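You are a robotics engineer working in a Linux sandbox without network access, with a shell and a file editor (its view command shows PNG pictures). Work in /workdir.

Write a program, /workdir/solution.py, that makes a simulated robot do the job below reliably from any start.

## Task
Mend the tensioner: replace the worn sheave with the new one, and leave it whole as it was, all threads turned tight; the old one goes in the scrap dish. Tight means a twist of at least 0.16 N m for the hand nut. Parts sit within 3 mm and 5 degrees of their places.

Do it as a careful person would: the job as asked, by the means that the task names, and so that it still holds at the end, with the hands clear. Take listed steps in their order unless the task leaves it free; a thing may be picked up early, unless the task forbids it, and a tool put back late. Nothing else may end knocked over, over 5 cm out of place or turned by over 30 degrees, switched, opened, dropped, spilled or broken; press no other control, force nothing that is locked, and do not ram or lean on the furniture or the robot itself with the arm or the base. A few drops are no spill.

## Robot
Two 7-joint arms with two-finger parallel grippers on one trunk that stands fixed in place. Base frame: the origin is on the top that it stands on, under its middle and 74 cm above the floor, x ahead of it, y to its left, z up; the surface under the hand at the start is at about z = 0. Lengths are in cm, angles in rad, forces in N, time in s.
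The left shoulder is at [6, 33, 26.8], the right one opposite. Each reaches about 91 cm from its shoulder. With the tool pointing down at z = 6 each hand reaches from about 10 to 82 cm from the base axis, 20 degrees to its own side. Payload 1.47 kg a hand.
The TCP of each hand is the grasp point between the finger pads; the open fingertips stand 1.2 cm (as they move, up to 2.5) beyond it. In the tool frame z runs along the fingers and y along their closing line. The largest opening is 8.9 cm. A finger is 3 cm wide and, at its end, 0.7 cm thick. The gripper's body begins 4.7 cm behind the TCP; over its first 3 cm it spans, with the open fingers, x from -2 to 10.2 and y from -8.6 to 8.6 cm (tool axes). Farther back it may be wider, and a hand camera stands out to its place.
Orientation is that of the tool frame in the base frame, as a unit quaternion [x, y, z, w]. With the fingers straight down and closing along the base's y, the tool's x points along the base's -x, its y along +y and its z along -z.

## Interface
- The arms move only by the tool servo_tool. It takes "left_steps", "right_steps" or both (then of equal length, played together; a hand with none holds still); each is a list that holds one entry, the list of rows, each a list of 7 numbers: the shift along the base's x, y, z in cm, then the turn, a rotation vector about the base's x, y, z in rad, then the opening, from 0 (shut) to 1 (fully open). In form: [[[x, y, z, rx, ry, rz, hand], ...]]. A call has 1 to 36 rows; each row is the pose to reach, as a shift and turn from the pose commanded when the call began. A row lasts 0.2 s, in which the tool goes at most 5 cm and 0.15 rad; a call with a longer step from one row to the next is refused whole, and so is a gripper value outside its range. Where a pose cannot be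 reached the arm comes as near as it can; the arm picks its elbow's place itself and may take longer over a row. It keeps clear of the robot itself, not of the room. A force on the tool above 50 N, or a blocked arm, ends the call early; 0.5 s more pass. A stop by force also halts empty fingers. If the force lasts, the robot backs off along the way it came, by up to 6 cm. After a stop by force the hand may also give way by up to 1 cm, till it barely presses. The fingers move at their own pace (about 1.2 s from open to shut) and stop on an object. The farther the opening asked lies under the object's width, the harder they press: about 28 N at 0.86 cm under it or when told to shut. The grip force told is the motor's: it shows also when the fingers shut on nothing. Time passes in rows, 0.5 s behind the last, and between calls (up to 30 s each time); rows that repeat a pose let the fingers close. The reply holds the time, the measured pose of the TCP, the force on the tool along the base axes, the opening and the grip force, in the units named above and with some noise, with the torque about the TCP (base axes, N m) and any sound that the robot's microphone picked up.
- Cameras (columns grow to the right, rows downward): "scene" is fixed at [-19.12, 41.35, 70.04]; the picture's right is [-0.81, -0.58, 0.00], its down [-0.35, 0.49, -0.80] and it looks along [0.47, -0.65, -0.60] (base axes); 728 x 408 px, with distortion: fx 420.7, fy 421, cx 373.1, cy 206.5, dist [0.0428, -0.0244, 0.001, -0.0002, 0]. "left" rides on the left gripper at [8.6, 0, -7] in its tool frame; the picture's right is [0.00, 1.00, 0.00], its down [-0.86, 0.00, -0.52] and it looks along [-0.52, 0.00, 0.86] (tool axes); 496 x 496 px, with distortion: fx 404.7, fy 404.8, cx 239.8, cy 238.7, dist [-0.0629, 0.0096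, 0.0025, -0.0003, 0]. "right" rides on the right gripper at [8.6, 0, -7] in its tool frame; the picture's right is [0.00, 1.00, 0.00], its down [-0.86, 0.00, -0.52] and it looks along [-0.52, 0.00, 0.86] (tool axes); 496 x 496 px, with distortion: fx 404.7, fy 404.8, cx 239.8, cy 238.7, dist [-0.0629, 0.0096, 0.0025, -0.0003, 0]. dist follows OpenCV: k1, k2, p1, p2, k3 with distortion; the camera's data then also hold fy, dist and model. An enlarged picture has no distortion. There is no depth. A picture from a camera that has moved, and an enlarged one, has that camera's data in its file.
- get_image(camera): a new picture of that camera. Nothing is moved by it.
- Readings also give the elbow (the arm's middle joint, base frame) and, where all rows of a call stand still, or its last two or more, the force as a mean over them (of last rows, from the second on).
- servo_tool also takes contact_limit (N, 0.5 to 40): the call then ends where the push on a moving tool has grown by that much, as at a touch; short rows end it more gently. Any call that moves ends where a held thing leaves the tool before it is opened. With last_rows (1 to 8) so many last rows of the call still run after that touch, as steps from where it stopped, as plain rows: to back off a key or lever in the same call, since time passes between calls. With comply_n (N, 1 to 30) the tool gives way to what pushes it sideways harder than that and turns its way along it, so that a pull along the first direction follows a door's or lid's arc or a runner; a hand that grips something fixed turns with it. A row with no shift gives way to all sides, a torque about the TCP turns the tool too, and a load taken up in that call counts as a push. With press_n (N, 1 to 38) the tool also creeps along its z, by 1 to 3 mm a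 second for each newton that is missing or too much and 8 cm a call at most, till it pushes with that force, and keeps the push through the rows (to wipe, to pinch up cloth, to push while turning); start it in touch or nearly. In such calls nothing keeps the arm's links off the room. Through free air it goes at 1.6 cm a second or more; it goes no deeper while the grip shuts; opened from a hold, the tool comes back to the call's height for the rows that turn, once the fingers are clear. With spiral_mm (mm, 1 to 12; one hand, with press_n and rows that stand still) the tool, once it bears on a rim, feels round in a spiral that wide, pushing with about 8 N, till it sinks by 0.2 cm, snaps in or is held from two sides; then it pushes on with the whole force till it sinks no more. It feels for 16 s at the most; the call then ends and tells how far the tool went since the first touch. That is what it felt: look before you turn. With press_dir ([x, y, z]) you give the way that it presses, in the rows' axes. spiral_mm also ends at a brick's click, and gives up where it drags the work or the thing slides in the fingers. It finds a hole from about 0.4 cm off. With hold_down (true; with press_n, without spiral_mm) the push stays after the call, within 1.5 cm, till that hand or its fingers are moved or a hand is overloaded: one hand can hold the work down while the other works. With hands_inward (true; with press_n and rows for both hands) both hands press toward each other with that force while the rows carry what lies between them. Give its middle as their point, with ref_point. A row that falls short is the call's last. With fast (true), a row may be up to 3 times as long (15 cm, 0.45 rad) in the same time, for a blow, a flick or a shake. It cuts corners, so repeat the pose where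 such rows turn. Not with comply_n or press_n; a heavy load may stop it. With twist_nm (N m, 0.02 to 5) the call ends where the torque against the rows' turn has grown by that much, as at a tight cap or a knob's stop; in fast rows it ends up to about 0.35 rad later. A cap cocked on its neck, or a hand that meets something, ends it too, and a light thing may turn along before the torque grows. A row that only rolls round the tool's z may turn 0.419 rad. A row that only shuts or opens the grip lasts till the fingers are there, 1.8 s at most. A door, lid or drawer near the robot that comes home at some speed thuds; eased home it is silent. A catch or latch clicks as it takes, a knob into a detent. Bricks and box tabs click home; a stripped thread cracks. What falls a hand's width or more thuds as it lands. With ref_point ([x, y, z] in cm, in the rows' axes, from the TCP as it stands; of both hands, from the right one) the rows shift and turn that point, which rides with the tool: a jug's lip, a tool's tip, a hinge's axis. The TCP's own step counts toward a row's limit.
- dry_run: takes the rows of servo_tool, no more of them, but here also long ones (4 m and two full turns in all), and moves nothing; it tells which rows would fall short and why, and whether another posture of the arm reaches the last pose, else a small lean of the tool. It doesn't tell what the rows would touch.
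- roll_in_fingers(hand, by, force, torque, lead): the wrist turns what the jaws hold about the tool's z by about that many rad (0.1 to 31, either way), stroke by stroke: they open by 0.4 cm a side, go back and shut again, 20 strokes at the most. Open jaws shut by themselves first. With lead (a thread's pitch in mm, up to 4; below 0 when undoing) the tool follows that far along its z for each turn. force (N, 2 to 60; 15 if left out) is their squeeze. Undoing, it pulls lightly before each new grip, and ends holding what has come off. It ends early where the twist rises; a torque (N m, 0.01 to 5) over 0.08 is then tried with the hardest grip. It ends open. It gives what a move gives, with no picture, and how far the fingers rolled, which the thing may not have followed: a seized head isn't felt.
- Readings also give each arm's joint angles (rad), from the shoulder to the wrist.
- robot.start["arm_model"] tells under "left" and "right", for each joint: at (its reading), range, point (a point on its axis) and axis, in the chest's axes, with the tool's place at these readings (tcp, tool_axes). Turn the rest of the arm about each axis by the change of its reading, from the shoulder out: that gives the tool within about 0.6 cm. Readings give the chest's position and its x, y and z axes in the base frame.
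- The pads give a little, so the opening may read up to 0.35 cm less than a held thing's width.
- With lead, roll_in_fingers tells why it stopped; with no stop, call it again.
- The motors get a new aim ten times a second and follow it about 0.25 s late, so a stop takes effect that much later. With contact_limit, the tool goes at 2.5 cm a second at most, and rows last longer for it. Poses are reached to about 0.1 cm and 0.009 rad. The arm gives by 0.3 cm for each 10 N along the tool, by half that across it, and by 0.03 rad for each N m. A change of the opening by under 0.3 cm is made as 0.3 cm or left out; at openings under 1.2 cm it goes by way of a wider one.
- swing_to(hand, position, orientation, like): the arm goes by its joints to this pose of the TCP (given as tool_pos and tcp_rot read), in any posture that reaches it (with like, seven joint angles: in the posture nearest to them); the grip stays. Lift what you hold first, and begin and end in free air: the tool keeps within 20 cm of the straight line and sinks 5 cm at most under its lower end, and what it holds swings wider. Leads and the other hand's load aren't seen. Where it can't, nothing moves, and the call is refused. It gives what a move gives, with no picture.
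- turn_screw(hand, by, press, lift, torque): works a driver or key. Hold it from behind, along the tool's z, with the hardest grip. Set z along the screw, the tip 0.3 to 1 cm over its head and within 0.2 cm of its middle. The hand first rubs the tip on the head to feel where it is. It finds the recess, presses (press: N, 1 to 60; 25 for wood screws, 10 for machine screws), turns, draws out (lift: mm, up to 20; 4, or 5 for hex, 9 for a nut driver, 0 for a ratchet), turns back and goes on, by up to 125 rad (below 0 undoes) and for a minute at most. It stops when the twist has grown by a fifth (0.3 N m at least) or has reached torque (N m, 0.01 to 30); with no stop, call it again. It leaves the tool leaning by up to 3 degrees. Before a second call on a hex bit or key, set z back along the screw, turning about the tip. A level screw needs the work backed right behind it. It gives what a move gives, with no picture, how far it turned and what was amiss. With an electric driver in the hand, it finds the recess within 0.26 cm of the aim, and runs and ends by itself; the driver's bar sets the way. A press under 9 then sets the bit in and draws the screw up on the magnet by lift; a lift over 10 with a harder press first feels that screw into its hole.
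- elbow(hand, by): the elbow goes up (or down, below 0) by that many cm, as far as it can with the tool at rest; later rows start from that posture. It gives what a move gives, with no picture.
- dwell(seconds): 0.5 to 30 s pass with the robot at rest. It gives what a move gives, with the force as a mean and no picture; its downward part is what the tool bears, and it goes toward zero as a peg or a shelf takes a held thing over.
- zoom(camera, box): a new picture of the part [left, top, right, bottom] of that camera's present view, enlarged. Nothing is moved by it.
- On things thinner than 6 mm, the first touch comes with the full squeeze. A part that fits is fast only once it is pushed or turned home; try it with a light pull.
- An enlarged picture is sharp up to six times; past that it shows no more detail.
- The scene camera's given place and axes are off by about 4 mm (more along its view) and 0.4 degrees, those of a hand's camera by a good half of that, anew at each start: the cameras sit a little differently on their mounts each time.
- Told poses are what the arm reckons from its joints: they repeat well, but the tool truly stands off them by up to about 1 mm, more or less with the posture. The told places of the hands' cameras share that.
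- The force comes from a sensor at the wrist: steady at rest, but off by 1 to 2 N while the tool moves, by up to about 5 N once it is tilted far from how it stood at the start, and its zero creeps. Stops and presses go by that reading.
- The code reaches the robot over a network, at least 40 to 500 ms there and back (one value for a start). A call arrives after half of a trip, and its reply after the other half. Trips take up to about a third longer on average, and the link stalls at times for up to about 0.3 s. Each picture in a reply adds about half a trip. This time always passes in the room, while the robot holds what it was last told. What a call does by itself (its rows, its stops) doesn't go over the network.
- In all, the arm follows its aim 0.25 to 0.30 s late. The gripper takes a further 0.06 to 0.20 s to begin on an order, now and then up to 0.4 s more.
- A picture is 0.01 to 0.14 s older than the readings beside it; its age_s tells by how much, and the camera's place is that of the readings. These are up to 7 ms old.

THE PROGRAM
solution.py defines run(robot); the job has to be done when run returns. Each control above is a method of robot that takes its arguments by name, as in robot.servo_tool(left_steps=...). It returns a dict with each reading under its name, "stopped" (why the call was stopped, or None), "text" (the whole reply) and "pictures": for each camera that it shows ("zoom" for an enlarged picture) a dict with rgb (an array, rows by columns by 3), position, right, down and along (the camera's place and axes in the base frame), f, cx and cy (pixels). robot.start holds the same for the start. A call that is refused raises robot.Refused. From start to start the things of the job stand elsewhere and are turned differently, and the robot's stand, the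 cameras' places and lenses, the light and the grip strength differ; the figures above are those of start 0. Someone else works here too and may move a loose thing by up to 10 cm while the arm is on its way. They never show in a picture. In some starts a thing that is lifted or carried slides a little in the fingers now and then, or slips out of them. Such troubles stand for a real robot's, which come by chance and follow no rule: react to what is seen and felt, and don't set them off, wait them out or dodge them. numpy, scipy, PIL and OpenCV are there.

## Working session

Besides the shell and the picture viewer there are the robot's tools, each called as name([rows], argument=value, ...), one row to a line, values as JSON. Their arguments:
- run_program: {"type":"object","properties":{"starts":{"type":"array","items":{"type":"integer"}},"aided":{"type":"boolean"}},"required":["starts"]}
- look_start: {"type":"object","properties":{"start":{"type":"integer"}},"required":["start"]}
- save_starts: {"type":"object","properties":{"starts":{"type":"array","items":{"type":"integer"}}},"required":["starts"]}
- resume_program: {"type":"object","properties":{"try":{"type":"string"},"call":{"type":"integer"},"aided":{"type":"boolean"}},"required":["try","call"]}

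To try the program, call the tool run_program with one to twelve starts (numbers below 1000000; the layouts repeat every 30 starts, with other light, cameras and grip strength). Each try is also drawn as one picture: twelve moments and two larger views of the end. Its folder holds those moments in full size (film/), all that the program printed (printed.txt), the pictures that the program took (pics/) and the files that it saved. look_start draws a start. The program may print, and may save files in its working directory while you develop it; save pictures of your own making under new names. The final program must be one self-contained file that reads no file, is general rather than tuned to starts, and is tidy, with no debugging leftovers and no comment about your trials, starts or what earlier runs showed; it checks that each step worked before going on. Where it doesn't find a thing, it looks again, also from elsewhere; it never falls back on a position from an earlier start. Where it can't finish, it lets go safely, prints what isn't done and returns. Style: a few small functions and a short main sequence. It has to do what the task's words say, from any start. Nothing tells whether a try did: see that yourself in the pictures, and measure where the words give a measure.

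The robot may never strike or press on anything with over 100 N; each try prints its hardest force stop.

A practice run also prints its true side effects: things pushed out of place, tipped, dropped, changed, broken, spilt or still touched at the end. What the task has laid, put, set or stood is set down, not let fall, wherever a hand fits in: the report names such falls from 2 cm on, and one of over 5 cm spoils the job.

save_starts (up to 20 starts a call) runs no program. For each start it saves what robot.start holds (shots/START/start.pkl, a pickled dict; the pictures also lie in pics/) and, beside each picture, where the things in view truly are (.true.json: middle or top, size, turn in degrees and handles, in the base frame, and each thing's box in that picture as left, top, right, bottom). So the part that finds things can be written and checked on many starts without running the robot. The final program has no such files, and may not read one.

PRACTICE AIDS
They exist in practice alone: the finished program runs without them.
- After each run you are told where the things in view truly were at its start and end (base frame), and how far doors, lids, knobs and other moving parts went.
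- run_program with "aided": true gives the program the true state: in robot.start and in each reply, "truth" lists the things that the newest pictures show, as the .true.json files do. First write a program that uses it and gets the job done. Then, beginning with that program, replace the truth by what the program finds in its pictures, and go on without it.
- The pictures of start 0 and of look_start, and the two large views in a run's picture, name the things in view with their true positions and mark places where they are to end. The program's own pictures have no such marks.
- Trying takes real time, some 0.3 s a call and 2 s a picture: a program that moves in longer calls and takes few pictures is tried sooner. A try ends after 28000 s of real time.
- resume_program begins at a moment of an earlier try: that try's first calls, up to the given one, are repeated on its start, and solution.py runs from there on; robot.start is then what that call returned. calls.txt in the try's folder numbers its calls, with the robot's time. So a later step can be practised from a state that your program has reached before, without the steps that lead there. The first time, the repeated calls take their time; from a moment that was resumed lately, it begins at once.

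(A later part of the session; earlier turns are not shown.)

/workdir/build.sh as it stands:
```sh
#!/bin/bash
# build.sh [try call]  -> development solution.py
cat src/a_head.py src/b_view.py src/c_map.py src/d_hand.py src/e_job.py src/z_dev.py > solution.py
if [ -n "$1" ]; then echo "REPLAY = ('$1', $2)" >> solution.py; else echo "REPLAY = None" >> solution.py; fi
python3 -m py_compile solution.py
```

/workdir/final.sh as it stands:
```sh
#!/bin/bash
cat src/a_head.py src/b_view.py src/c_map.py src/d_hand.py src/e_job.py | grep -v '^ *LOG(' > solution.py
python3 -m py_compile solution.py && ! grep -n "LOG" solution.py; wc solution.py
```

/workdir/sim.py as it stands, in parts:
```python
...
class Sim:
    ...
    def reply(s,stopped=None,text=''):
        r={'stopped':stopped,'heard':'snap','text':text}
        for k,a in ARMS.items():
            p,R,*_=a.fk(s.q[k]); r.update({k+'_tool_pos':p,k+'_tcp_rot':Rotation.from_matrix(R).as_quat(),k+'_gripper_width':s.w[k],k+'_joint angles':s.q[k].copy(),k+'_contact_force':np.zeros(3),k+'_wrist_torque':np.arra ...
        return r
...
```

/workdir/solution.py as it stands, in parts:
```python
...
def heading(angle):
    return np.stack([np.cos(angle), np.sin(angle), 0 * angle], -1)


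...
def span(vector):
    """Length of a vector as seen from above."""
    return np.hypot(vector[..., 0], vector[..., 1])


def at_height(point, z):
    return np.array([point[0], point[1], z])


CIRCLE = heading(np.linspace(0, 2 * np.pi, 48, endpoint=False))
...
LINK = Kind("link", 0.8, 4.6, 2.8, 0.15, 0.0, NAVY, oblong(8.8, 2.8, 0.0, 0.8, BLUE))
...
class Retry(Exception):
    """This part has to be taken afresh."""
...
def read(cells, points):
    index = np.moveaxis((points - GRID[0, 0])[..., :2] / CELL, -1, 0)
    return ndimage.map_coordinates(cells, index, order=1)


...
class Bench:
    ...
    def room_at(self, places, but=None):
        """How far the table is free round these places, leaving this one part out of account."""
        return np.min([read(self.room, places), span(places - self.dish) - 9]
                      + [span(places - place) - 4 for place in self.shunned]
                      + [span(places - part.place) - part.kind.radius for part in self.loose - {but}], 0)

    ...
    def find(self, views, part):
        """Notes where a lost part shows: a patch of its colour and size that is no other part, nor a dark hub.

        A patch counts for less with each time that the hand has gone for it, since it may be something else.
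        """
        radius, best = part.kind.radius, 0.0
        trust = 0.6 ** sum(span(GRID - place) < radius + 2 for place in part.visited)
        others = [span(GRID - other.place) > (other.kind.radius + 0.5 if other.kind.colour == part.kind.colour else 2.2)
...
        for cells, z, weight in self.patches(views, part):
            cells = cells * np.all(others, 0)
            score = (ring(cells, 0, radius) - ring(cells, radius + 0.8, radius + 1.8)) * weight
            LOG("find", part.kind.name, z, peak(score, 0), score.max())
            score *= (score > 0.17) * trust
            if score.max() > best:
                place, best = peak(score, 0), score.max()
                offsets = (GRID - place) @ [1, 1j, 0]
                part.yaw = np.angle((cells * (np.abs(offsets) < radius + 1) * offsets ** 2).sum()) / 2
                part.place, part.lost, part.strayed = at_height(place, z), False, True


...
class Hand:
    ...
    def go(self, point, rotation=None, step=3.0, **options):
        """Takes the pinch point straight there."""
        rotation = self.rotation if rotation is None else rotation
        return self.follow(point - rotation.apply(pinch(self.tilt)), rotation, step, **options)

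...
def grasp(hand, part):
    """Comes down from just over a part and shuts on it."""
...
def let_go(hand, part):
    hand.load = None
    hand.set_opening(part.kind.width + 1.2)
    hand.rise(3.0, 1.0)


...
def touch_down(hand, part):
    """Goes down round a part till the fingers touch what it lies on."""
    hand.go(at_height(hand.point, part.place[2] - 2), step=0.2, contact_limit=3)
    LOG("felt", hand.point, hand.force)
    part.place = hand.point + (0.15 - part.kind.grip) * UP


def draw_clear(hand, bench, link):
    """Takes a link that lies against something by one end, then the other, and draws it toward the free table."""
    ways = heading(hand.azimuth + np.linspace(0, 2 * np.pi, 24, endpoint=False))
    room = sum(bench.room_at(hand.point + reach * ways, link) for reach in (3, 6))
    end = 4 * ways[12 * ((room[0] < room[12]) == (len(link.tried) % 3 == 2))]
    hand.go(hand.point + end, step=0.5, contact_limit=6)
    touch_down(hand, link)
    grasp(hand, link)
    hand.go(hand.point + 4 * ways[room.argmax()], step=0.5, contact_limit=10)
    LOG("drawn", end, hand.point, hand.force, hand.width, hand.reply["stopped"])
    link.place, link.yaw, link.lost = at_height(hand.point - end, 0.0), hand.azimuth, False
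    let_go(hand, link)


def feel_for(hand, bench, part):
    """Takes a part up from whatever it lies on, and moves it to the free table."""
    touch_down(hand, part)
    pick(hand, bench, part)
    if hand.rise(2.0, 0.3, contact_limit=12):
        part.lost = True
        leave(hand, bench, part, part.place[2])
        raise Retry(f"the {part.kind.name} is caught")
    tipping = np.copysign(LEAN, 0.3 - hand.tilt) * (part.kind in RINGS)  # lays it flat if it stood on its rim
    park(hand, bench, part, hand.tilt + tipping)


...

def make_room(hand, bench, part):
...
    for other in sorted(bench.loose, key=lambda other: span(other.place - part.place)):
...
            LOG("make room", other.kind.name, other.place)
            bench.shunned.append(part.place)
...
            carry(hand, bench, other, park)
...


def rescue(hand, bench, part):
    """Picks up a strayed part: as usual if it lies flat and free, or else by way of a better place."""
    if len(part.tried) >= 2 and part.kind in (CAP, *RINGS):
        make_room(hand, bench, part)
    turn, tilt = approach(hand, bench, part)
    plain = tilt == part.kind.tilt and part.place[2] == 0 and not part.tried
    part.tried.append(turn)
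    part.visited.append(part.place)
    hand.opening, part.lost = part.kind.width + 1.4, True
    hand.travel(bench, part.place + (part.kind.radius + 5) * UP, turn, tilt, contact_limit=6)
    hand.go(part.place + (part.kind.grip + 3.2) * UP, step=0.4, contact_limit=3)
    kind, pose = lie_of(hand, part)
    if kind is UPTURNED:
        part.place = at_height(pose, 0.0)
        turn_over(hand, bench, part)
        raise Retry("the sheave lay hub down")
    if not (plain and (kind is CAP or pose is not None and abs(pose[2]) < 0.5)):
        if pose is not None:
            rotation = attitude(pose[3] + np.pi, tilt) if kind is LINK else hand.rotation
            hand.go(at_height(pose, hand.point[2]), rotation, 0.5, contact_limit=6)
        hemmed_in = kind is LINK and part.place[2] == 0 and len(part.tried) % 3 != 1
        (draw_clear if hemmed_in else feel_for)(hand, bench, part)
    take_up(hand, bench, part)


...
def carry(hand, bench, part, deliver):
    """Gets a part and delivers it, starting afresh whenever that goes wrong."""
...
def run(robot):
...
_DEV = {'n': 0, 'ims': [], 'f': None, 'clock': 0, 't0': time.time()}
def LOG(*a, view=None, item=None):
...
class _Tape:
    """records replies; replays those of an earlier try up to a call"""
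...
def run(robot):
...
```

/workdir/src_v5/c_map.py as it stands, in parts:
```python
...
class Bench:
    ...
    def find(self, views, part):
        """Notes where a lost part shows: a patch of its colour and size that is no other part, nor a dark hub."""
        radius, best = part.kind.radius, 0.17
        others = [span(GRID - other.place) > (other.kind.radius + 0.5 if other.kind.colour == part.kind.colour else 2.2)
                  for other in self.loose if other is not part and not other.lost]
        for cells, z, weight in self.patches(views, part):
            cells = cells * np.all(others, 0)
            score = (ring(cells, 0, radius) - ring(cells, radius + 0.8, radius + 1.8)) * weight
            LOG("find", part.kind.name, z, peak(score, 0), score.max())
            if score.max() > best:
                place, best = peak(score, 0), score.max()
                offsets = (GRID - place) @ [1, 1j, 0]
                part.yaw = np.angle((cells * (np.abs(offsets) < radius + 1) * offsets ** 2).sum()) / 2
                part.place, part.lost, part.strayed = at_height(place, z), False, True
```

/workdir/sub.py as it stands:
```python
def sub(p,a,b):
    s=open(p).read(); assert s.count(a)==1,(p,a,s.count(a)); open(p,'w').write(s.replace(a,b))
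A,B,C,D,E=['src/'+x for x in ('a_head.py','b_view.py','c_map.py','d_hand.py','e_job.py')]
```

```bash
cd /workdir; for r in runs/051*; do echo == $r; grep -E "DONE|STUCK|INJECT|TRUTH|drawn|RETRY|felt|CRASH|Error|make room|its limit" $r/log.txt | cut -c1-130; done
```

```text
== runs/051_start0
[210 387s 1008r] INJECT cap by sheave gap -2.0 [28.29  5.26  0.  ]
   TRUTH line sheave [31.4, 4.4, 0.9] tilt 0 yaw -28.0
   TRUTH thread cap [28.3, 5.3, 1.7] tilt 0 yaw -124.0
[224 415s 1119r] DONE cap sheave -2.0 in 48.8
[236 441s 1204r] INJECT spacer by sheave gap -2.5 [30.67  7.4   0.  ]
   TRUTH line sheave [31.4, 4.4, 0.9] tilt 0 yaw -28.0
   TRUTH brass spacer [31.1, 7.3, 1.4] tilt 0 yaw -10.0
[241 447s 1222r] RETRY the spacer slipped out of the fingers [30.66  7.39  2.03]
[295 534s 1445r] felt [37.54 16.46 -0.03] [-0.7  0.6  0.7]
[299 540s 1460r] RETRY the fingers missed the spacer [37.51 16.52  3.11]
[347 621s 1661r] felt [37.47 16.55 -0.06] [-0.9  0.4  1.4]
[351 627s 1678r] RETRY the fingers missed the spacer [37.44 16.49  3.12]
[388 676s 1792r] make room sheave [31.48  4.41  0.  ]
[416 747s 1992r] felt [31.01  7.02 -0.02] [0.1 0.4 0.4]
[420 752s 2002r] RETRY the fingers missed the spacer [30.98  7.06  3.09]
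[461 807s 2109r] make room sheave [43.5  30.08  0.  ]
[483 858s 2192r] felt [44.46 27.45 -0.05] [-0.9  0.   0.7]
[487 862s 2198r] RETRY the fingers missed the spacer [44.53 27.49  3.14]
[526 913s 2280r] make room sheave [49.52 39.03  0.  ]
[545 963s 2404r] felt [47.51 36.48 -0.03] [-0.5 -0.7  0.6]
[549 969s 2414r] RETRY the fingers missed the spacer [47.49 36.53  3.16]
[590 1022s 2529r] make room sheave [61.57 39.09  0.  ]
[607 1068s 2632r] felt [60.   36.53 -0.03] [-0.4  0.1  0.5]
[611 1073s 2640r] RETRY the fingers missed the spacer [60.01 36.54  3.12]
[651 1125s 2727r] make room sheave [64.49 24.02  0.  ]
[678 1193s 2868r] felt [62.03 22.56 -0.03] [-1.5  0.5  1.1]
[682 1198s 2878r] RETRY the fingers missed the spacer [62.01 22.52  3.11]
[723 1253s 2976r] make room sheave [25.52 -1.53  0.  ]
[748 1315s 3087r] felt [22.52 -1.03 -0.04] [-0.7  0.3  0.7]
[752 1320s 3097r] RETRY the fingers missed the spacer [22.48 -0.98  3.1 ]
[801 1397s 3250r] felt [37.54 16.47 -0.05] [-0.9  0.2  0.9]
[805 1403s 3262r] RETRY the fingers missed the spacer [37.45 16.53  3.16]
[848 1458s 3360r] make room sheave [39.05 42.    0.  ]
[871 1513s 3455r] felt [39.01 38.94 -0.03] [-0.4 -0.2  0.8]
[875 1519s 3462r] RETRY the fingers missed the spacer [38.94 38.97  3.09]
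[916 1572s 3556r] make room sheave [34.49 26.92  0.  ]
[944 1640s 3704r] felt [33.01 23.9  -0.02] [-0.6 -0.5  0.4]
[948 1645s 3713r] RETRY the fingers missed the spacer [32.99 23.96  3.12]
[994 1719s 3826r] felt [37.51 16.49 -0.02] [-0.9 -0.2  0.4]
[998 1725s 3836r] RETRY the fingers missed the spacer [37.48 16.54  3.12]
[1041 1785s 3933r] make room sheave [ 28.5  -31.53   0.  ]
[1069 1850s 4075r] felt [ 29.58 -28.97  -0.05] [0.2 1.  1.5]
[1073 1855s 4083r] RETRY the fingers missed the spacer [ 29.5  -28.95   3.12]
[1112 1906s 4169r] make room sheave [21.03 13.5   0.  ]
[1143 1984s 4316r] felt [21.1  16.96 -0.04] [0.3 1.1 1.9]
[1147 1989s 4324r] RETRY the fingers missed the spacer [21.09 16.98  3.11]
[1197 2068s 4468r] felt [37.55 15.94 -0.03] [0.2 0.5 1.3]
[1201 2074s 4479r] RETRY the fingers missed the spacer [37.53 15.9   3.09]
[1250 2151s 4603r] felt [37.55 16.02 -0.05] [-0.6  0.9  1.8]
[1254 2157s 4611r] RETRY the fingers missed the spacer [37.55 15.98  3.09]
[1303 2234s 4718r] felt [37.43 15.98 -0.03] [0.  1.2 1.3]
[1307 2240s 4727r] RETRY the fingers missed the spacer [37.42 16.02  3.14]
[1356 2316s 4847r] felt [37.48 16.03 -0.07] [-0.6  1.3  2.1]
[1360 2321s 4857r] RETRY the fingers missed the spacer [37.52 16.03  3.06]
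[1409 2399s 5008r] felt [37.53 16.06 -0.04] [-0.2  1.1  1.3]
[1413 2405s 5018r] RETRY the fingers missed the spacer [37.48 16.05  3.16]
[1462 2482s 5154r] felt [37.53 15.94 -0.04] [-1.4  2.   2.3]
[1466 2489s 5163r] RETRY the fingers missed the spacer [37.47 15.99  3.07]
[1515 2567s 5281r] felt [37.45 16.04 -0.04] [-0.4  1.9  2. ]
[1519 2573s 5291r] RETRY the fingers missed the spacer [37.46 15.99  3.09]
[1568 2650s 5415r] felt [37.55 15.97 -0.04] [-1.5  2.5  2.4]
[1572 2656s 5428r] RETRY the fingers missed the spacer [37.52 15.98  3.15]
[1621 2734s 5551r] felt [37.5  16.03 -0.03] [-0.9  2.   2.3]
[1625 2739s 5560r] RETRY the fingers missed the spacer [37.49 15.95  3.07]
[1674 2815s 5677r] felt [37.43 16.04 -0.05] [-1.5  2.4  2.7]
[1678 2821s 5686r] RETRY the fingers missed the spacer [37.39 16.    3.14]
[1727 2898s 5806r] felt [37.35 16.01 -0.02] [-0.9  2.5  2.1]
[1731 2904s 5819r] RETRY the fingers missed the spacer [37.35 15.95  3.07]
[1780 2980s 5941r] felt [37.54 15.97 -0.05] [-1.6  2.3  2.7]
[1784 2986s 5950r] RETRY the fingers missed the spacer [37.56 15.98  3.09]
[1784 2986s 5950r] STUCK spacer sheave -2.5 the spacer can't be brought to its place
   TRUTH thread cap [37.5, 16.0, 0.8] tilt 0 yaw -108.0
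== runs/051_start13
[210 347s 908r] INJECT cap by sheave gap 0.1 [37.34  7.11  0.  ]
   TRUTH line sheave [42.0, 4.5, 0.9] tilt 0 yaw -42.0
   TRUTH thread cap [37.4, 7.1, 0.8] tilt 0 yaw -87.0
[215 353s 927r] RETRY the cap slipped out of the fingers [37.38  7.09  2.24]
[254 398s 1066r] make room sheave [42.02  4.41  0.  ]
[272 442s 1194r] felt [37.38  6.98  0.05] [ 0.3 -0.1  0.7]
[289 476s 1323r] DONE cap sheave 0.1 in 146.9
[298 493s 1373r] INJECT spacer by sheave gap 0.1 [51.11 18.41  0.  ]
   TRUTH line sheave [46.6, 15.0, 0.9] tilt 0 yaw -11.0
   TRUTH hand nut [48.1, 25.5, 0.7] tilt 0 yaw 149.0
   TRUTH thread cap [55.5, 27.0, 0.8] tilt 0 yaw -43.0
   TRUTH brass spacer [51.1, 18.4, 0.5] tilt 0 yaw -27.0
[303 498s 1389r] RETRY the spacer slipped out of the fingers [51.09 18.41  1.99]
[351 567s 1552r] felt [55.53 26.95  0.03] [-0.5 -0.6  0.3]
[355 572s 1566r] RETRY the fingers missed the spacer [55.52 27.    3.19]
[402 638s 1731r] felt [51.14 18.38  0.96] [ 0.1 -0.3  0.4]
[406 643s 1741r] RETRY the fingers missed the spacer [51.09 18.43  4.07]
[452 709s 1888r] felt [55.53 26.98  0.02] [ 0.  -0.4  0.1]
[456 714s 1899r] RETRY the fingers missed the spacer [55.47 27.    3.2 ]
[495 758s 1992r] make room sheave [46.59 14.94  0.  ]
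[520 811s 2097r] felt [51.18 18.41  0.06] [ 0.  -0.2  0.3]
[545 857s 2183r] DONE spacer sheave 0.1 in 380.4
[555 877s 2216r] INJECT nut by link gap 0.1 [26.38  7.58  0.  ]
   TRUTH guard link [25.5, 4.5, 0.4] tilt 0 yaw -106.0
   TRUTH hand nut [26.5, 7.6, 0.7] tilt 0 yaw 73.0
[560 882s 2227r] RETRY the nut slipped out of the fingers [26.47  7.45  1.44]
[602 930s 2326r] make room link [25.51  4.51  0.  ]
[609 942s 2354r] RETRY the fingers missed the link [25.46  4.38  4.34]
[660 1006s 2499r] RETRY the fingers missed the link [25.47  4.36  4.31]
[707 1069s 2627r] felt [21.63  5.52 -0.07] [0.1 0.  0.4]
[710 1074s 2635r] drawn [-3.84  1.13 -0.  ] [18.12  3.64  0.05] [0.4 0.5 0. ] 2.8 None
[731 1118s 2709r] felt [26.37  7.34 -0.06] [-0.2  0.1  0.8]
[752 1154s 2789r] DONE nut link 0.1 in 296.7
== runs/051_start6
[237 419s 1168r] INJECT spacer by link gap 0.3 [ 46.5  -54.68   0.  ]
   TRUTH line sheave [40.5, -48.0, 0.9] tilt 0 yaw -168.0
   TRUTH guard link [48.0, -57.1, 0.4] tilt 0 yaw 124.0
   TRUTH hand nut [52.5, -48.0, 0.7] tilt 0 yaw 15.0
   TRUTH brass spacer [46.5, -54.6, 0.5] tilt 0 yaw -130.0
[242 425s 1185r] RETRY the spacer slipped out of the fingers [ 46.52 -54.71   1.11]
[291 495s 1369r] felt [ 46.53 -54.62   0.79] [-0.1 -0.3  0.3]
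[295 500s 1383r] RETRY the fingers missed the spacer [ 46.43 -54.62   3.93]
[347 576s 1576r] felt [26.55  7.12 -0.03] [-0.3 -0.2  0.7]
[351 582s 1591r] RETRY the fingers missed the spacer [26.49  7.1   3.15]
[400 651s 1759r] felt [26.88  6.01 -0.02] [-1.  -0.6  1.2]
[404 656s 1774r] RETRY the fingers missed the spacer [26.9   6.    3.14]
[453 726s 1917r] felt [26.98  6.05 -0.01] [-0.4 -0.1  0.2]
[457 731s 1928r] RETRY the fingers missed the spacer [27.01  5.94  3.11]
[499 781s 2037r] make room link [ 48.05 -57.01   0.  ]
[510 802s 2076r] RETRY the fingers missed the link [ 47.87 -57.1    3.76]
[568 877s 2199r] RETRY the fingers missed the link [ 48.15 -57.07   3.77]
[621 952s 2331r] felt [ 51.32 -54.94  -0.11] [-0.4  0.2  0.3]
[624 956s 2342r] drawn [3.34 2.21 0.  ] [ 54.22 -57.59   0.02] [-0.9  0.4  0.1] 2.81 None
[644 1002s 2439r] felt [ 46.48 -54.43  -0.04] [-0.8  0.   0.6]
[665 1040s 2541r] DONE spacer link 0.3 in 633.7
== runs/051_start9
[214 347s 872r] INJECT spacer by cap gap 0.1 [64.74 13.97  0.  ]
   TRUTH brass spacer [64.7, 14.0, 0.5] tilt 0 yaw -167.0
   TRUTH hand nut [58.6, 18.0, 0.7] tilt 0 yaw 20.0
   TRUTH thread cap [63.1, 14.9, 0.8] tilt 0 yaw -166.0
[219 352s 891r] RETRY the spacer slipped out of the fingers [64.71 14.01  1.84]
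[277 437s 1149r] DONE spacer cap 0.1 in 104.2
[287 458s 1223r] INJECT cap by link gap 0.3 [35.05 -4.9   0.  ]
   TRUTH brass spacer [39.1, 4.4, 0.5] tilt 0 yaw 149.0
   TRUTH guard link [43.5, -0.9, 0.4] tilt 0 yaw -178.0
   TRUTH thread cap [35.1, -4.9, 0.8] tilt 0 yaw 148.0
[298 477s 1288r] DONE cap link 0.3 in 40.6
[314 503s 1368r] INJECT sheave by cap gap -1.5 [62.65 18.27  0.  ]
   TRUTH line sheave [62.8, 18.4, 2.1] tilt 16 yaw -80.0
   TRUTH hand nut [58.6, 18.0, 0.7] tilt 0 yaw 20.0
   TRUTH thread cap [64.6, 15.0, 0.8] tilt 0 yaw -175.0
[319 509s 1388r] RETRY the sheave slipped out of the fingers [62.67 18.24  2.84]
[367 576s 1563r] felt [62.9  18.94  2.21] [0.2 0.1 1.4]
[371 581s 1583r] RETRY the fingers missed the sheave [62.75 18.95  5.23]
[418 647s 1749r] felt [64.38 20.12  1.4 ] [0.5 0.1 0.7]
[443 689s 1874r] DONE sheave cap -1.5 in 212.0
[454 708s 1911r] INJECT nut by cap gap -0.8 [62.87 15.2   0.  ]
   TRUTH hand nut [63.5, 15.0, 0.7] tilt 0 yaw -5.0
   TRUTH thread cap [66.0, 14.3, 0.8] tilt 0 yaw 165.0
[459 713s 1924r] RETRY the nut slipped out of the fingers [62.93 15.21  1.98]
[554 836s 2173r] DONE nut cap -0.8 in 147.0
```

```bash
cd /workdir && grep -E "spot cap|laid" runs/051_start0/log.txt | sed -n '1,12p' | cut -c1-90 && cat > ed54.py <<'EOF'
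from sub import *
sub(C, "for other in self.loose if other is not part and not other.lost]", "for other in self.loose - {part}]")
s=open(E).read()
i=s.index('def make_room'); j=s.index('def rescue')
s=s[:i]+'''def make_room(hand, bench, part):
    """Moves away the nearest part that lies where the fingers have to go round a small, strayed one."""
    for other in sorted(bench.loose, key=lambda other: span(other.place - part.place)):
        if span(other.place - part.place) < other.kind.radius + 3 and not (other.strayed or other.worn):
            LOG("make room", other.kind.name, other.place)
            bench.shunned.append(part.place)
            part.lost, part.tried = True, []
            carry(hand, bench, other, park)
            raise Retry(f"a {other.kind.name} lay in the way of the {part.kind.name}")


'''+s[j:]
open(E,'w').write(s)
EOF
PYTHONPATH=. python3 ed54.py && cat > x15a.py <<'EOF'
LIMIT = 820
PICK = lambda bench: 0 if bench.axle[1] > -12 else 1
PLANS = [[('spacer', 'sheave', 0.1, 'caplost'), ('cap', 'sheave', 0.1, 'room'), ('spacer', 'link', 0.1)],
         [('spacer', 'sheave', -2.5, 'room', 'caplost'), ('sheave', 'spacer', -2.5), ('link', 'spacer', -1.0)]]
EOF
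./build.sh && cat x15.py x15a.py >> solution.py && python3 -m py_compile solution.py
```

```text
[94 122s 266r] spot cap [25.5  0.   0. ] 0.61 1.76 1.76
[97 132s 290r] laid [ 0.   -0.03  0.02] [0.  0.  0.2] 1.61 stopped in row 25 (left hand): 
[154 256s 570r] laid [ 0.03 -0.01 -0.11] [-0.5  0.   0.3] 3.36 stopped in row 26 (left han
[170 294s 658r] laid [ 0.04 -0.01  0.3 ] [ 0.1 -0.2 -0.1] 2.81 stopped in row 22 (left han
[184 328s 775r] laid [-0.02 -0.09  0.01] [0.  0.4 0.5] 3.36 stopped in row 25 (left hand):
[198 364s 932r] laid [ 0.05 -0.05 -0.01] [ 0.2 -0.4  0. ] 2.16 stopped in row 25 (left han
[215 394s 1033r] spot cap [48. 21.  0.] 0.61 1.31 1.31
[219 405s 1082r] laid [-0.04 -0.07  1.01] [-0.5 -0.1  0.4] 1.56 stopped in row 18 (left ha
[219 405s 1082r] spot cap [37.5 16.5  0. ] 0.61 0.69 1.1
[222 412s 1111r] laid [0.01 0.06 1.01] [-0.7  0.2  0.5] 1.56 stopped in row 18 (left hand)
[406 720s 1934r] laid [-0.    0.08 -0.01] [-0.6  0.2  0.2] 3.31 stopped in row 25 (left ha
[475 835s 2162r] laid [0.02 0.03 0.01] [-0.8 -0.2  0.3] 3.41 stopped in row 25 (left hand)
```

run_program(starts=[13,0], aided=true)

```text
start 13: the program ran to its end; ended at 913 s after 605 calls; force stops 0; side effects: none; picture: runs/052_start13/film.png
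truly, at the start (base frame, cm): line sheave middle [28.0, -10.0, 3.1], turned -90.0 degrees; new sheave middle [36.0, 19.6, 0.9], turned 6.0 degrees; line sheave middle [28.0, -10.0, 8.5], turned -90.0 degrees; line sheave middle [28.0, -10.0, 11.2], turned -90.0 degrees; guard link middle [30.8, -10.0, 12.4], turned -90.0 degrees; hand nut middle [28.0, -10.0, 13.7], turned -90.0 degrees; thread cap middle [28.0, -10.0, 15.3], turned -90.0 degrees; worn sheave middle [28.0, -10.0, 5.8], turned -90.0 degrees; scrap dish inside top [29.0, -45.0, 0.4], turned -90.0 degrees; leaflet middle [56.1, -13.4, 13.3], turned -109.0 degrees
truly, at the end (base frame, cm): line sheave middle [28.0, -10.0, 3.1], turned -90.0 degrees; new sheave middle [36.0, 19.6, 0.9], turned 6.0 degrees; line sheave middle [28.0, -10.0, 8.5], turned -90.0 degrees; brass spacer middle [40.5, 4.5, 0.5], turned -78.0 degrees; line sheave middle [28.5, 7.6, 0.9], turned -9.0 degrees; guard link middle [55.5, 27.0, 0.4], turned -57.0 degrees; hand nut middle [43.5, 24.0, 0.7], turned 148.0 degrees; thread cap middle [55.5, 37.5, 0.8], turned -14.0 degrees; worn sheave middle [28.0, -10.0, 5.8], turned -90.0 degrees; scrap dish inside top [29.0, -45.0, 0.4], turned -90.0 degrees
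Trying again: the spacer slipped out of the fingers.
Trying again: the cap slipped out of the fingers.
Trying again: a sheave lay in the way of the cap.
Trying again: the spacer slipped out of the fingers.
Trying again: the fingers missed the spacer.

start 0: the program ran to its end; ended at 890 s after 514 calls; force stops 0; side effects: none; picture: runs/052_start0/film.png
truly, at the start (base frame, cm): line sheave middle [28.0, -15.0, 3.1], turned -90.0 degrees; new sheave middle [13.4, 5.4, 0.9], turned 66.0 degrees; line sheave middle [28.0, -15.0, 8.5], turned -90.0 degrees; line sheave middle [28.0, -15.0, 11.2], turned -90.0 degrees; guard link middle [30.8, -15.0, 12.4], turned -90.0 degrees; hand nut middle [28.0, -15.0, 13.7], turned -90.0 degrees; thread cap middle [28.0, -15.0, 15.3], turned -90.0 degrees; worn sheave middle [28.0, -15.0, 5.8], turned -90.0 degrees; scrap dish inside top [29.0, -50.0, 0.4], turned -90.0 degrees; scrap dish middle [29.0, -50.0, 1.5], turned -90.0 degrees; leaflet middle [51.3, -17.0, 13.3], turned -90.0 degrees
truly, at the end (base frame, cm): line sheave middle [28.0, -15.0, 3.1], turned -90.0 degrees; new sheave middle [13.4, 5.4, 0.9], turned 66.0 degrees; line sheave middle [28.0, -15.0, 8.5], turned -90.0 degrees; line sheave middle [43.4, 30.0, 0.9], turned -136.0 degrees; guard link middle [55.4, 29.9, 0.4], turned -59.0 degrees; hand nut middle [53.9, 20.9, 0.7], turned 140.0 degrees; thread cap middle [25.4, 0.1, 0.8], turned -84.0 degrees; worn sheave middle [28.0, -15.0, 5.8], turned -90.0 degrees; scrap dish inside top [29.0, -50.0, 0.4], turned -90.0 degrees
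Trying again: the spacer slipped out of the fingers.
Trying again: a sheave lay in the way of the spacer.
Trying again: the sheave slipped out of the fingers.
Trying again: the fingers missed the sheave.
```

```bash
cd /workdir; for r in runs/052*; do echo == $r; grep -E "DONE|STUCK|INJECT|TRUTH|drawn|RETRY|felt|CRASH|Error|make room|its limit|find .* 0.0 " $r/log.txt | cut -c1-130; done
```

```text
== runs/052_start0
[208 384s 738r] INJECT spacer by sheave gap -2.5 [28.47  5.18  0.  ]
   TRUTH line sheave [31.5, 4.4, 0.9] tilt 0 yaw -27.0
   TRUTH thread cap [25.4, 0.1, 0.8] tilt 0 yaw -84.0
   TRUTH brass spacer [28.5, 5.7, 1.4] tilt 0 yaw -13.0
[213 390s 749r] RETRY the spacer slipped out of the fingers [28.49  5.17  2.07]
[256 447s 845r] find spacer 0.0 [28.5  6.   0. ] 0.42
[256 447s 845r] make room sheave [31.46  4.37  0.  ]
[274 485s 948r] RETRY a sheave lay in the way of the spacer [43.52 30.    4.09]
[315 540s 1074r] find spacer 0.0 [41.5 28.   0. ] 0.32
[323 560s 1119r] felt [41.17 27.79  0.86] [-1.   0.2  0.3]
[361 628s 1318r] DONE spacer sheave -2.5 in 260.4
[371 650s 1372r] INJECT sheave by spacer gap -2.5 [35.18 14.96  0.  ]
   TRUTH line sheave [35.1, 15.1, 1.5] tilt 8 yaw 25.0
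[376 656s 1390r] RETRY the sheave slipped out of the fingers [35.25 14.79  2.42]
[420 717s 1524r] find sheave 0.0 [34.5 16.   0. ] 0.54
[434 749s 1581r] RETRY the fingers missed the sheave [34.72 15.56  4.42]
[476 803s 1685r] find sheave 0.0 [34.5 16.5  0. ] 0.5
[482 828s 1728r] felt [34.6  15.86  1.56] [-0.9  0.4  1.2]
[509 882s 1885r] DONE sheave spacer -2.5 in 254.1
== runs/052_start13
[212 354s 678r] INJECT spacer by sheave gap 0.1 [44.85 13.94  0.  ]
   TRUTH new sheave [36.0, 19.6, 0.9] tilt 0 yaw 6.0
   TRUTH brass spacer [44.7, 14.1, 0.5] tilt 0 yaw -15.0
   TRUTH line sheave [42.0, 9.1, 0.9] tilt 0 yaw -34.0
   TRUTH hand nut [43.5, 24.0, 0.7] tilt 0 yaw 148.0
[217 360s 688r] RETRY the spacer slipped out of the fingers [44.83 13.99  2.09]
[260 409s 765r] find spacer 0.0 [44.5 14.   0. ] 0.43
[278 447s 829r] DONE spacer sheave 0.1 in 107.2
[317 492s 921r] find cap 0.0 [34.5  6.   0. ] 0.7
[332 521s 977r] INJECT cap by sheave gap 0.1 [38.18 12.82  0.  ]
   TRUTH new sheave [36.0, 19.6, 0.9] tilt 0 yaw 6.0
   TRUTH line sheave [42.0, 9.1, 0.9] tilt 0 yaw -34.0
   TRUTH thread cap [38.2, 12.7, 0.8] tilt 0 yaw -127.0
[337 526s 992r] RETRY the cap slipped out of the fingers [38.12 12.76  2.12]
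[376 572s 1109r] find cap 0.0 [38.  12.5  0. ] 0.72
[376 572s 1109r] make room sheave [42.    9.01  0.  ]
[390 600s 1186r] RETRY a sheave lay in the way of the cap [28.48  7.52  4.18]
[432 647s 1293r] find cap 0.0 [38. 13.  0.] 0.73
[450 684s 1385r] DONE cap sheave 0.1 in 236.4
[464 708s 1449r] INJECT spacer by link gap 0.1 [56.92 24.8   0.  ]
   TRUTH guard link [55.5, 27.0, 0.4] tilt 0 yaw -57.0
   TRUTH brass spacer [56.9, 24.7, 0.5] tilt 0 yaw -144.0
[469 713s 1463r] RETRY the spacer slipped out of the fingers [56.96 24.84  1.  ]
[512 763s 1578r] find spacer 0.0 [57.  24.5  0. ] 0.39
[520 783s 1617r] felt [57.09 24.72  0.82] [ 0.1 -0.4  0. ]
[524 788s 1627r] RETRY the fingers missed the spacer [57.03 24.7   3.97]
[563 832s 1722r] find spacer 0.0 [57.  24.5  0. ] 0.38
[572 856s 1771r] felt [56.95 24.72  0.05] [ 0.1 -0.2  0.4]
[599 901s 1909r] DONE spacer link 0.1 in 217.8
```

```bash
cd /workdir && cat > ed55.py <<'EOF'
from sub import *
s=open(E).read()
i=s.index('def draw_clear'); j=s.index('def feel_for')
s=s[:i]+'''def draw_clear(hand, bench, link, by_freer_end):
    """Takes a link that lies against something by one of its ends, and draws it toward the free table."""
    def room(way):
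        return bench.room_at(hand.point + np.outer([3, 6], way), link).sum()

    along = heading(hand.azimuth)
    end, shift = 4 * (max if by_freer_end else min)(along, -along, key=room), 4 * max(CIRCLE, key=room)
    hand.go(hand.point + end, step=0.5, contact_limit=6)
    touch_down(hand, link)
    grasp(hand, link)
    hand.go(hand.point + shift, step=0.5, contact_limit=10)
    LOG("drawn", end, hand.point, hand.force, hand.width, hand.reply["stopped"])
    link.place, link.yaw, link.lost = at_height(hand.point - end, 0.0), hand.azimuth, False
    let_go(hand, link)


'''+s[j:]
open(E,'w').write(s)
sub(E,'''        hemmed_in = kind is LINK and part.place[2] == 0 and len(part.tried) % 3 != 1
        (draw_clear if hemmed_in else feel_for)(hand, bench, part)
''','''        misses = (len(part.tried) - 1) % 3
        if kind is LINK and part.place[2] == 0 and misses:
            draw_clear(hand, bench, part, by_freer_end=misses == 1)
        else:
            feel_for(hand, bench, part)
''')
EOF
PYTHONPATH=. python3 ed55.py && ./build.sh runs/049_start13 335 && cat x15.py >> solution.py && cat >> solution.py <<'EOF'
LIMIT, PICK, PLANS = 1250, lambda bench: 0, [[('link', 'nut', 0.1)]]
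EOF
mkdir -p tmp/rp && cp solution.py tmp/rp/sol.py && cd tmp/rp && cat > go.py <<'EOF'
import sol, numpy as np
class R:
    class Refused(Exception): pass
    def __getattr__(s, n): raise SystemError('end of tape')
orig = sol._Tape.__getattr__
def ga(s, name):
    f = orig(s, name)
    def call(**k):
        n = sol._DEV['n'] + 1
        if n < len(s.old) and name == 'servo_tool':
            a = s.old[n]['_args']; key = [x for x in k if x.endswith('steps')][0]
            x, y = np.array(k[key][0]), np.array(a[key][0])
            d = np.abs(x[-1] - y[-1]).max()
            if d > 1e-3 or x.shape != y.shape or n in range(316, 324): print(n, x.shape, y.shape, x[-1].round(2), y[-1].round(2))
        return f(**k)
    return call
sol._Tape.__getattr__ = ga
sol.run(R())
EOF
time python3 go.py 2>&1 | tail -30; tail -12 log.txt | cut -c1-150
```

```text
Trying again: the link slipped out of the fingers.
Trying again: the fingers missed the link.
316 (3, 7) (3, 7) [-0.9  -0.8   0.   -0.01 -0.   -0.07  0.47] [-0.9  -0.8   0.   -0.01 -0.   -0.07  0.47]
317 (9, 7) (9, 7) [-3.41  2.09  0.    0.    0.    0.    0.47] [-3.41  2.09  0.    0.    0.    0.    0.47]
318 (27, 7) (27, 7) [ 0.    0.   -5.37  0.    0.    0.    0.47] [ 0.    0.   -5.37  0.    0.    0.    0.47]
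319 (1, 7) (1, 7) [0.   0.   0.15 0.   0.   0.   0.47] [0.   0.   0.15 0.   0.   0.   0.47]
320 (1, 7) (1, 7) [0.   0.   0.   0.   0.   0.   0.18] [0.   0.   0.   0.   0.   0.   0.18]
321 (8, 7) (9, 7) [3.86 1.04 0.   0.   0.   0.   0.18] [3.89 0.94 0.   0.   0.   0.   0.18]
322 (1, 7) (1, 7) [0.   0.   0.   0.   0.   0.   0.45] [0.   0.   0.   0.   0.   0.   0.45]
323 (3, 7) (3, 7) [0.   0.   3.   0.   0.   0.   0.45] [0.   0.   3.   0.   0.   0.   0.45]
CRASH   r = getattr(s.robot, name)(**k); r['_name'] = name; r['_args'] = k
        ~~~~~~~^^^^^^^^^^^^^^^
  File "/workdir/tmp/rp/go.py", line 4, in __getattr__
    def __getattr__(s, n): raise SystemError('end of tape')
                           ^^^^^^^^^^^^^^^^^^^^^^^^^^^^^^^^
SystemError: end of tape

  File "/workdir/tmp/rp/sol.py", line 448, in rows
    self.reply = self.robot.servo_tool(**{f"{self.side}_steps": [steps]}, **options)
                 ~~~~~~~~~~~~~~~~~~~~~^^^^^^^^^^^^^^^^^^^^^^^^^^^^^^^^^^^^^^^^^^^^^^
  File "/workdir/tmp/rp/go.py", line 15, in call
    return f(**k)
  File "/workdir/tmp/rp/sol.py", line 1358, in call
    r = getattr(s.robot, name)(**k); r['_name'] = name; r['_args'] = k
        ~~~~~~~^^^^^^^^^^^^^^^
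  File "/workdir/tmp/rp/go.py", line 4, in __getattr__
    def __getattr__(s, n): raise SystemError('end of tape')
                           ^^^^^^^^^^^^^^^^^^^^^^^^^^^^^^^^
SystemError: end of tape
real	0m9.800s
user	0m9.533s
sys	0m0.400s
```

```bash
cd /workdir && ./final.sh && awk 'length>120' solution.py | wc -l && cp solution.py tmp/final_v6.py && rm -rf src_v6 && cp -r src src_v6 && diff tmp/final_v5.py solution.py
```

```text
 1288  7822 61855 solution.py
0
112a113
>     visited: list = field(default_factory=list)  # the places at which it was taken to have strayed
325,326c326,327
<     def room_at(self, places):
<         """How far the table is free round these places."""
---
>     def room_at(self, places, but=None):
>         """How far the table is free round these places, leaving this one part out of account."""
329c330
<                       + [span(places - part.place) - part.kind.radius for part in self.loose], 0)
---
>                       + [span(places - part.place) - part.kind.radius for part in self.loose - {but}], 0)
362,363c363,368
<         """Notes where a lost part shows: a patch of its colour and size that is no other part, nor a dark hub."""
<         radius, best = part.kind.radius, 0.17
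---
>         """Notes where a lost part shows: a patch of its colour and size that is no other part, nor a dark hub.
> 
>         A patch counts for less with each time that the hand has gone for it, since it may be something else.
>         """
>         radius, best = part.kind.radius, 0.0
>         trust = 0.6 ** sum(span(GRID - place) < radius + 2 for place in part.visited)
365c370
<                   for other in self.loose if other is not part and not other.lost]
---
>                   for other in self.loose - {part}]
368a374
>             score *= (score > 0.17) * trust
861,862c867,868
< def feel_for(hand, bench, part):
<     """Goes down round a part till the fingers touch what it lies on, and moves it to the free table."""
---
> def touch_down(hand, part):
>     """Goes down round a part till the fingers touch what it lies on."""
864a871,890
> 
> 
> def draw_clear(hand, bench, link, by_freer_end):
>     """Takes a link that lies against something by one of its ends, and draws it toward the free table."""
>     def room(way):
>         return bench.room_at(hand.point + np.outer([3, 6], way), link).sum()
> 
>     along = heading(hand.azimuth)
>     end, shift = 4 * (max if by_freer_end else min)(along, -along, key=room), 4 * max(CIRCLE, key=room)
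>     hand.go(hand.point + end, step=0.5, contact_limit=6)
>     touch_down(hand, link)
>     grasp(hand, link)
>     hand.go(hand.point + shift, step=0.5, contact_limit=10)
>     link.place, link.yaw, link.lost = at_height(hand.point - end, 0.0), hand.azimuth, False
>     let_go(hand, link)
> 
> 
> def feel_for(hand, bench, part):
>     """Takes a part up from whatever it lies on, and moves it to the free table."""
>     touch_down(hand, part)
912a939,948
> def make_room(hand, bench, part):
>     """Moves away the nearest part that lies where the fingers have to go round a small, strayed one."""
>     for other in sorted(bench.loose, key=lambda other: span(other.place - part.place)):
>         if span(other.place - part.place) < other.kind.radius + 3 and not (other.strayed or other.worn):
>             bench.shunned.append(part.place)
>             part.lost, part.tried = True, []
>             carry(hand, bench, other, park)
>             raise Retry(f"a {other.kind.name} lay in the way of the {part.kind.name}")
> 
> 
914a951,952
>     if len(part.tried) >= 2 and part.kind in (CAP, *RINGS):
>         make_room(hand, bench, part)
917a956
>     part.visited.append(part.place)
930c969,973
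<         feel_for(hand, bench, part)
---
>         misses = (len(part.tried) - 1) % 3
>         if kind is LINK and part.place[2] == 0 and misses:
>             draw_clear(hand, bench, part, by_freer_end=misses == 1)
>         else:
>             feel_for(hand, bench, part)
```

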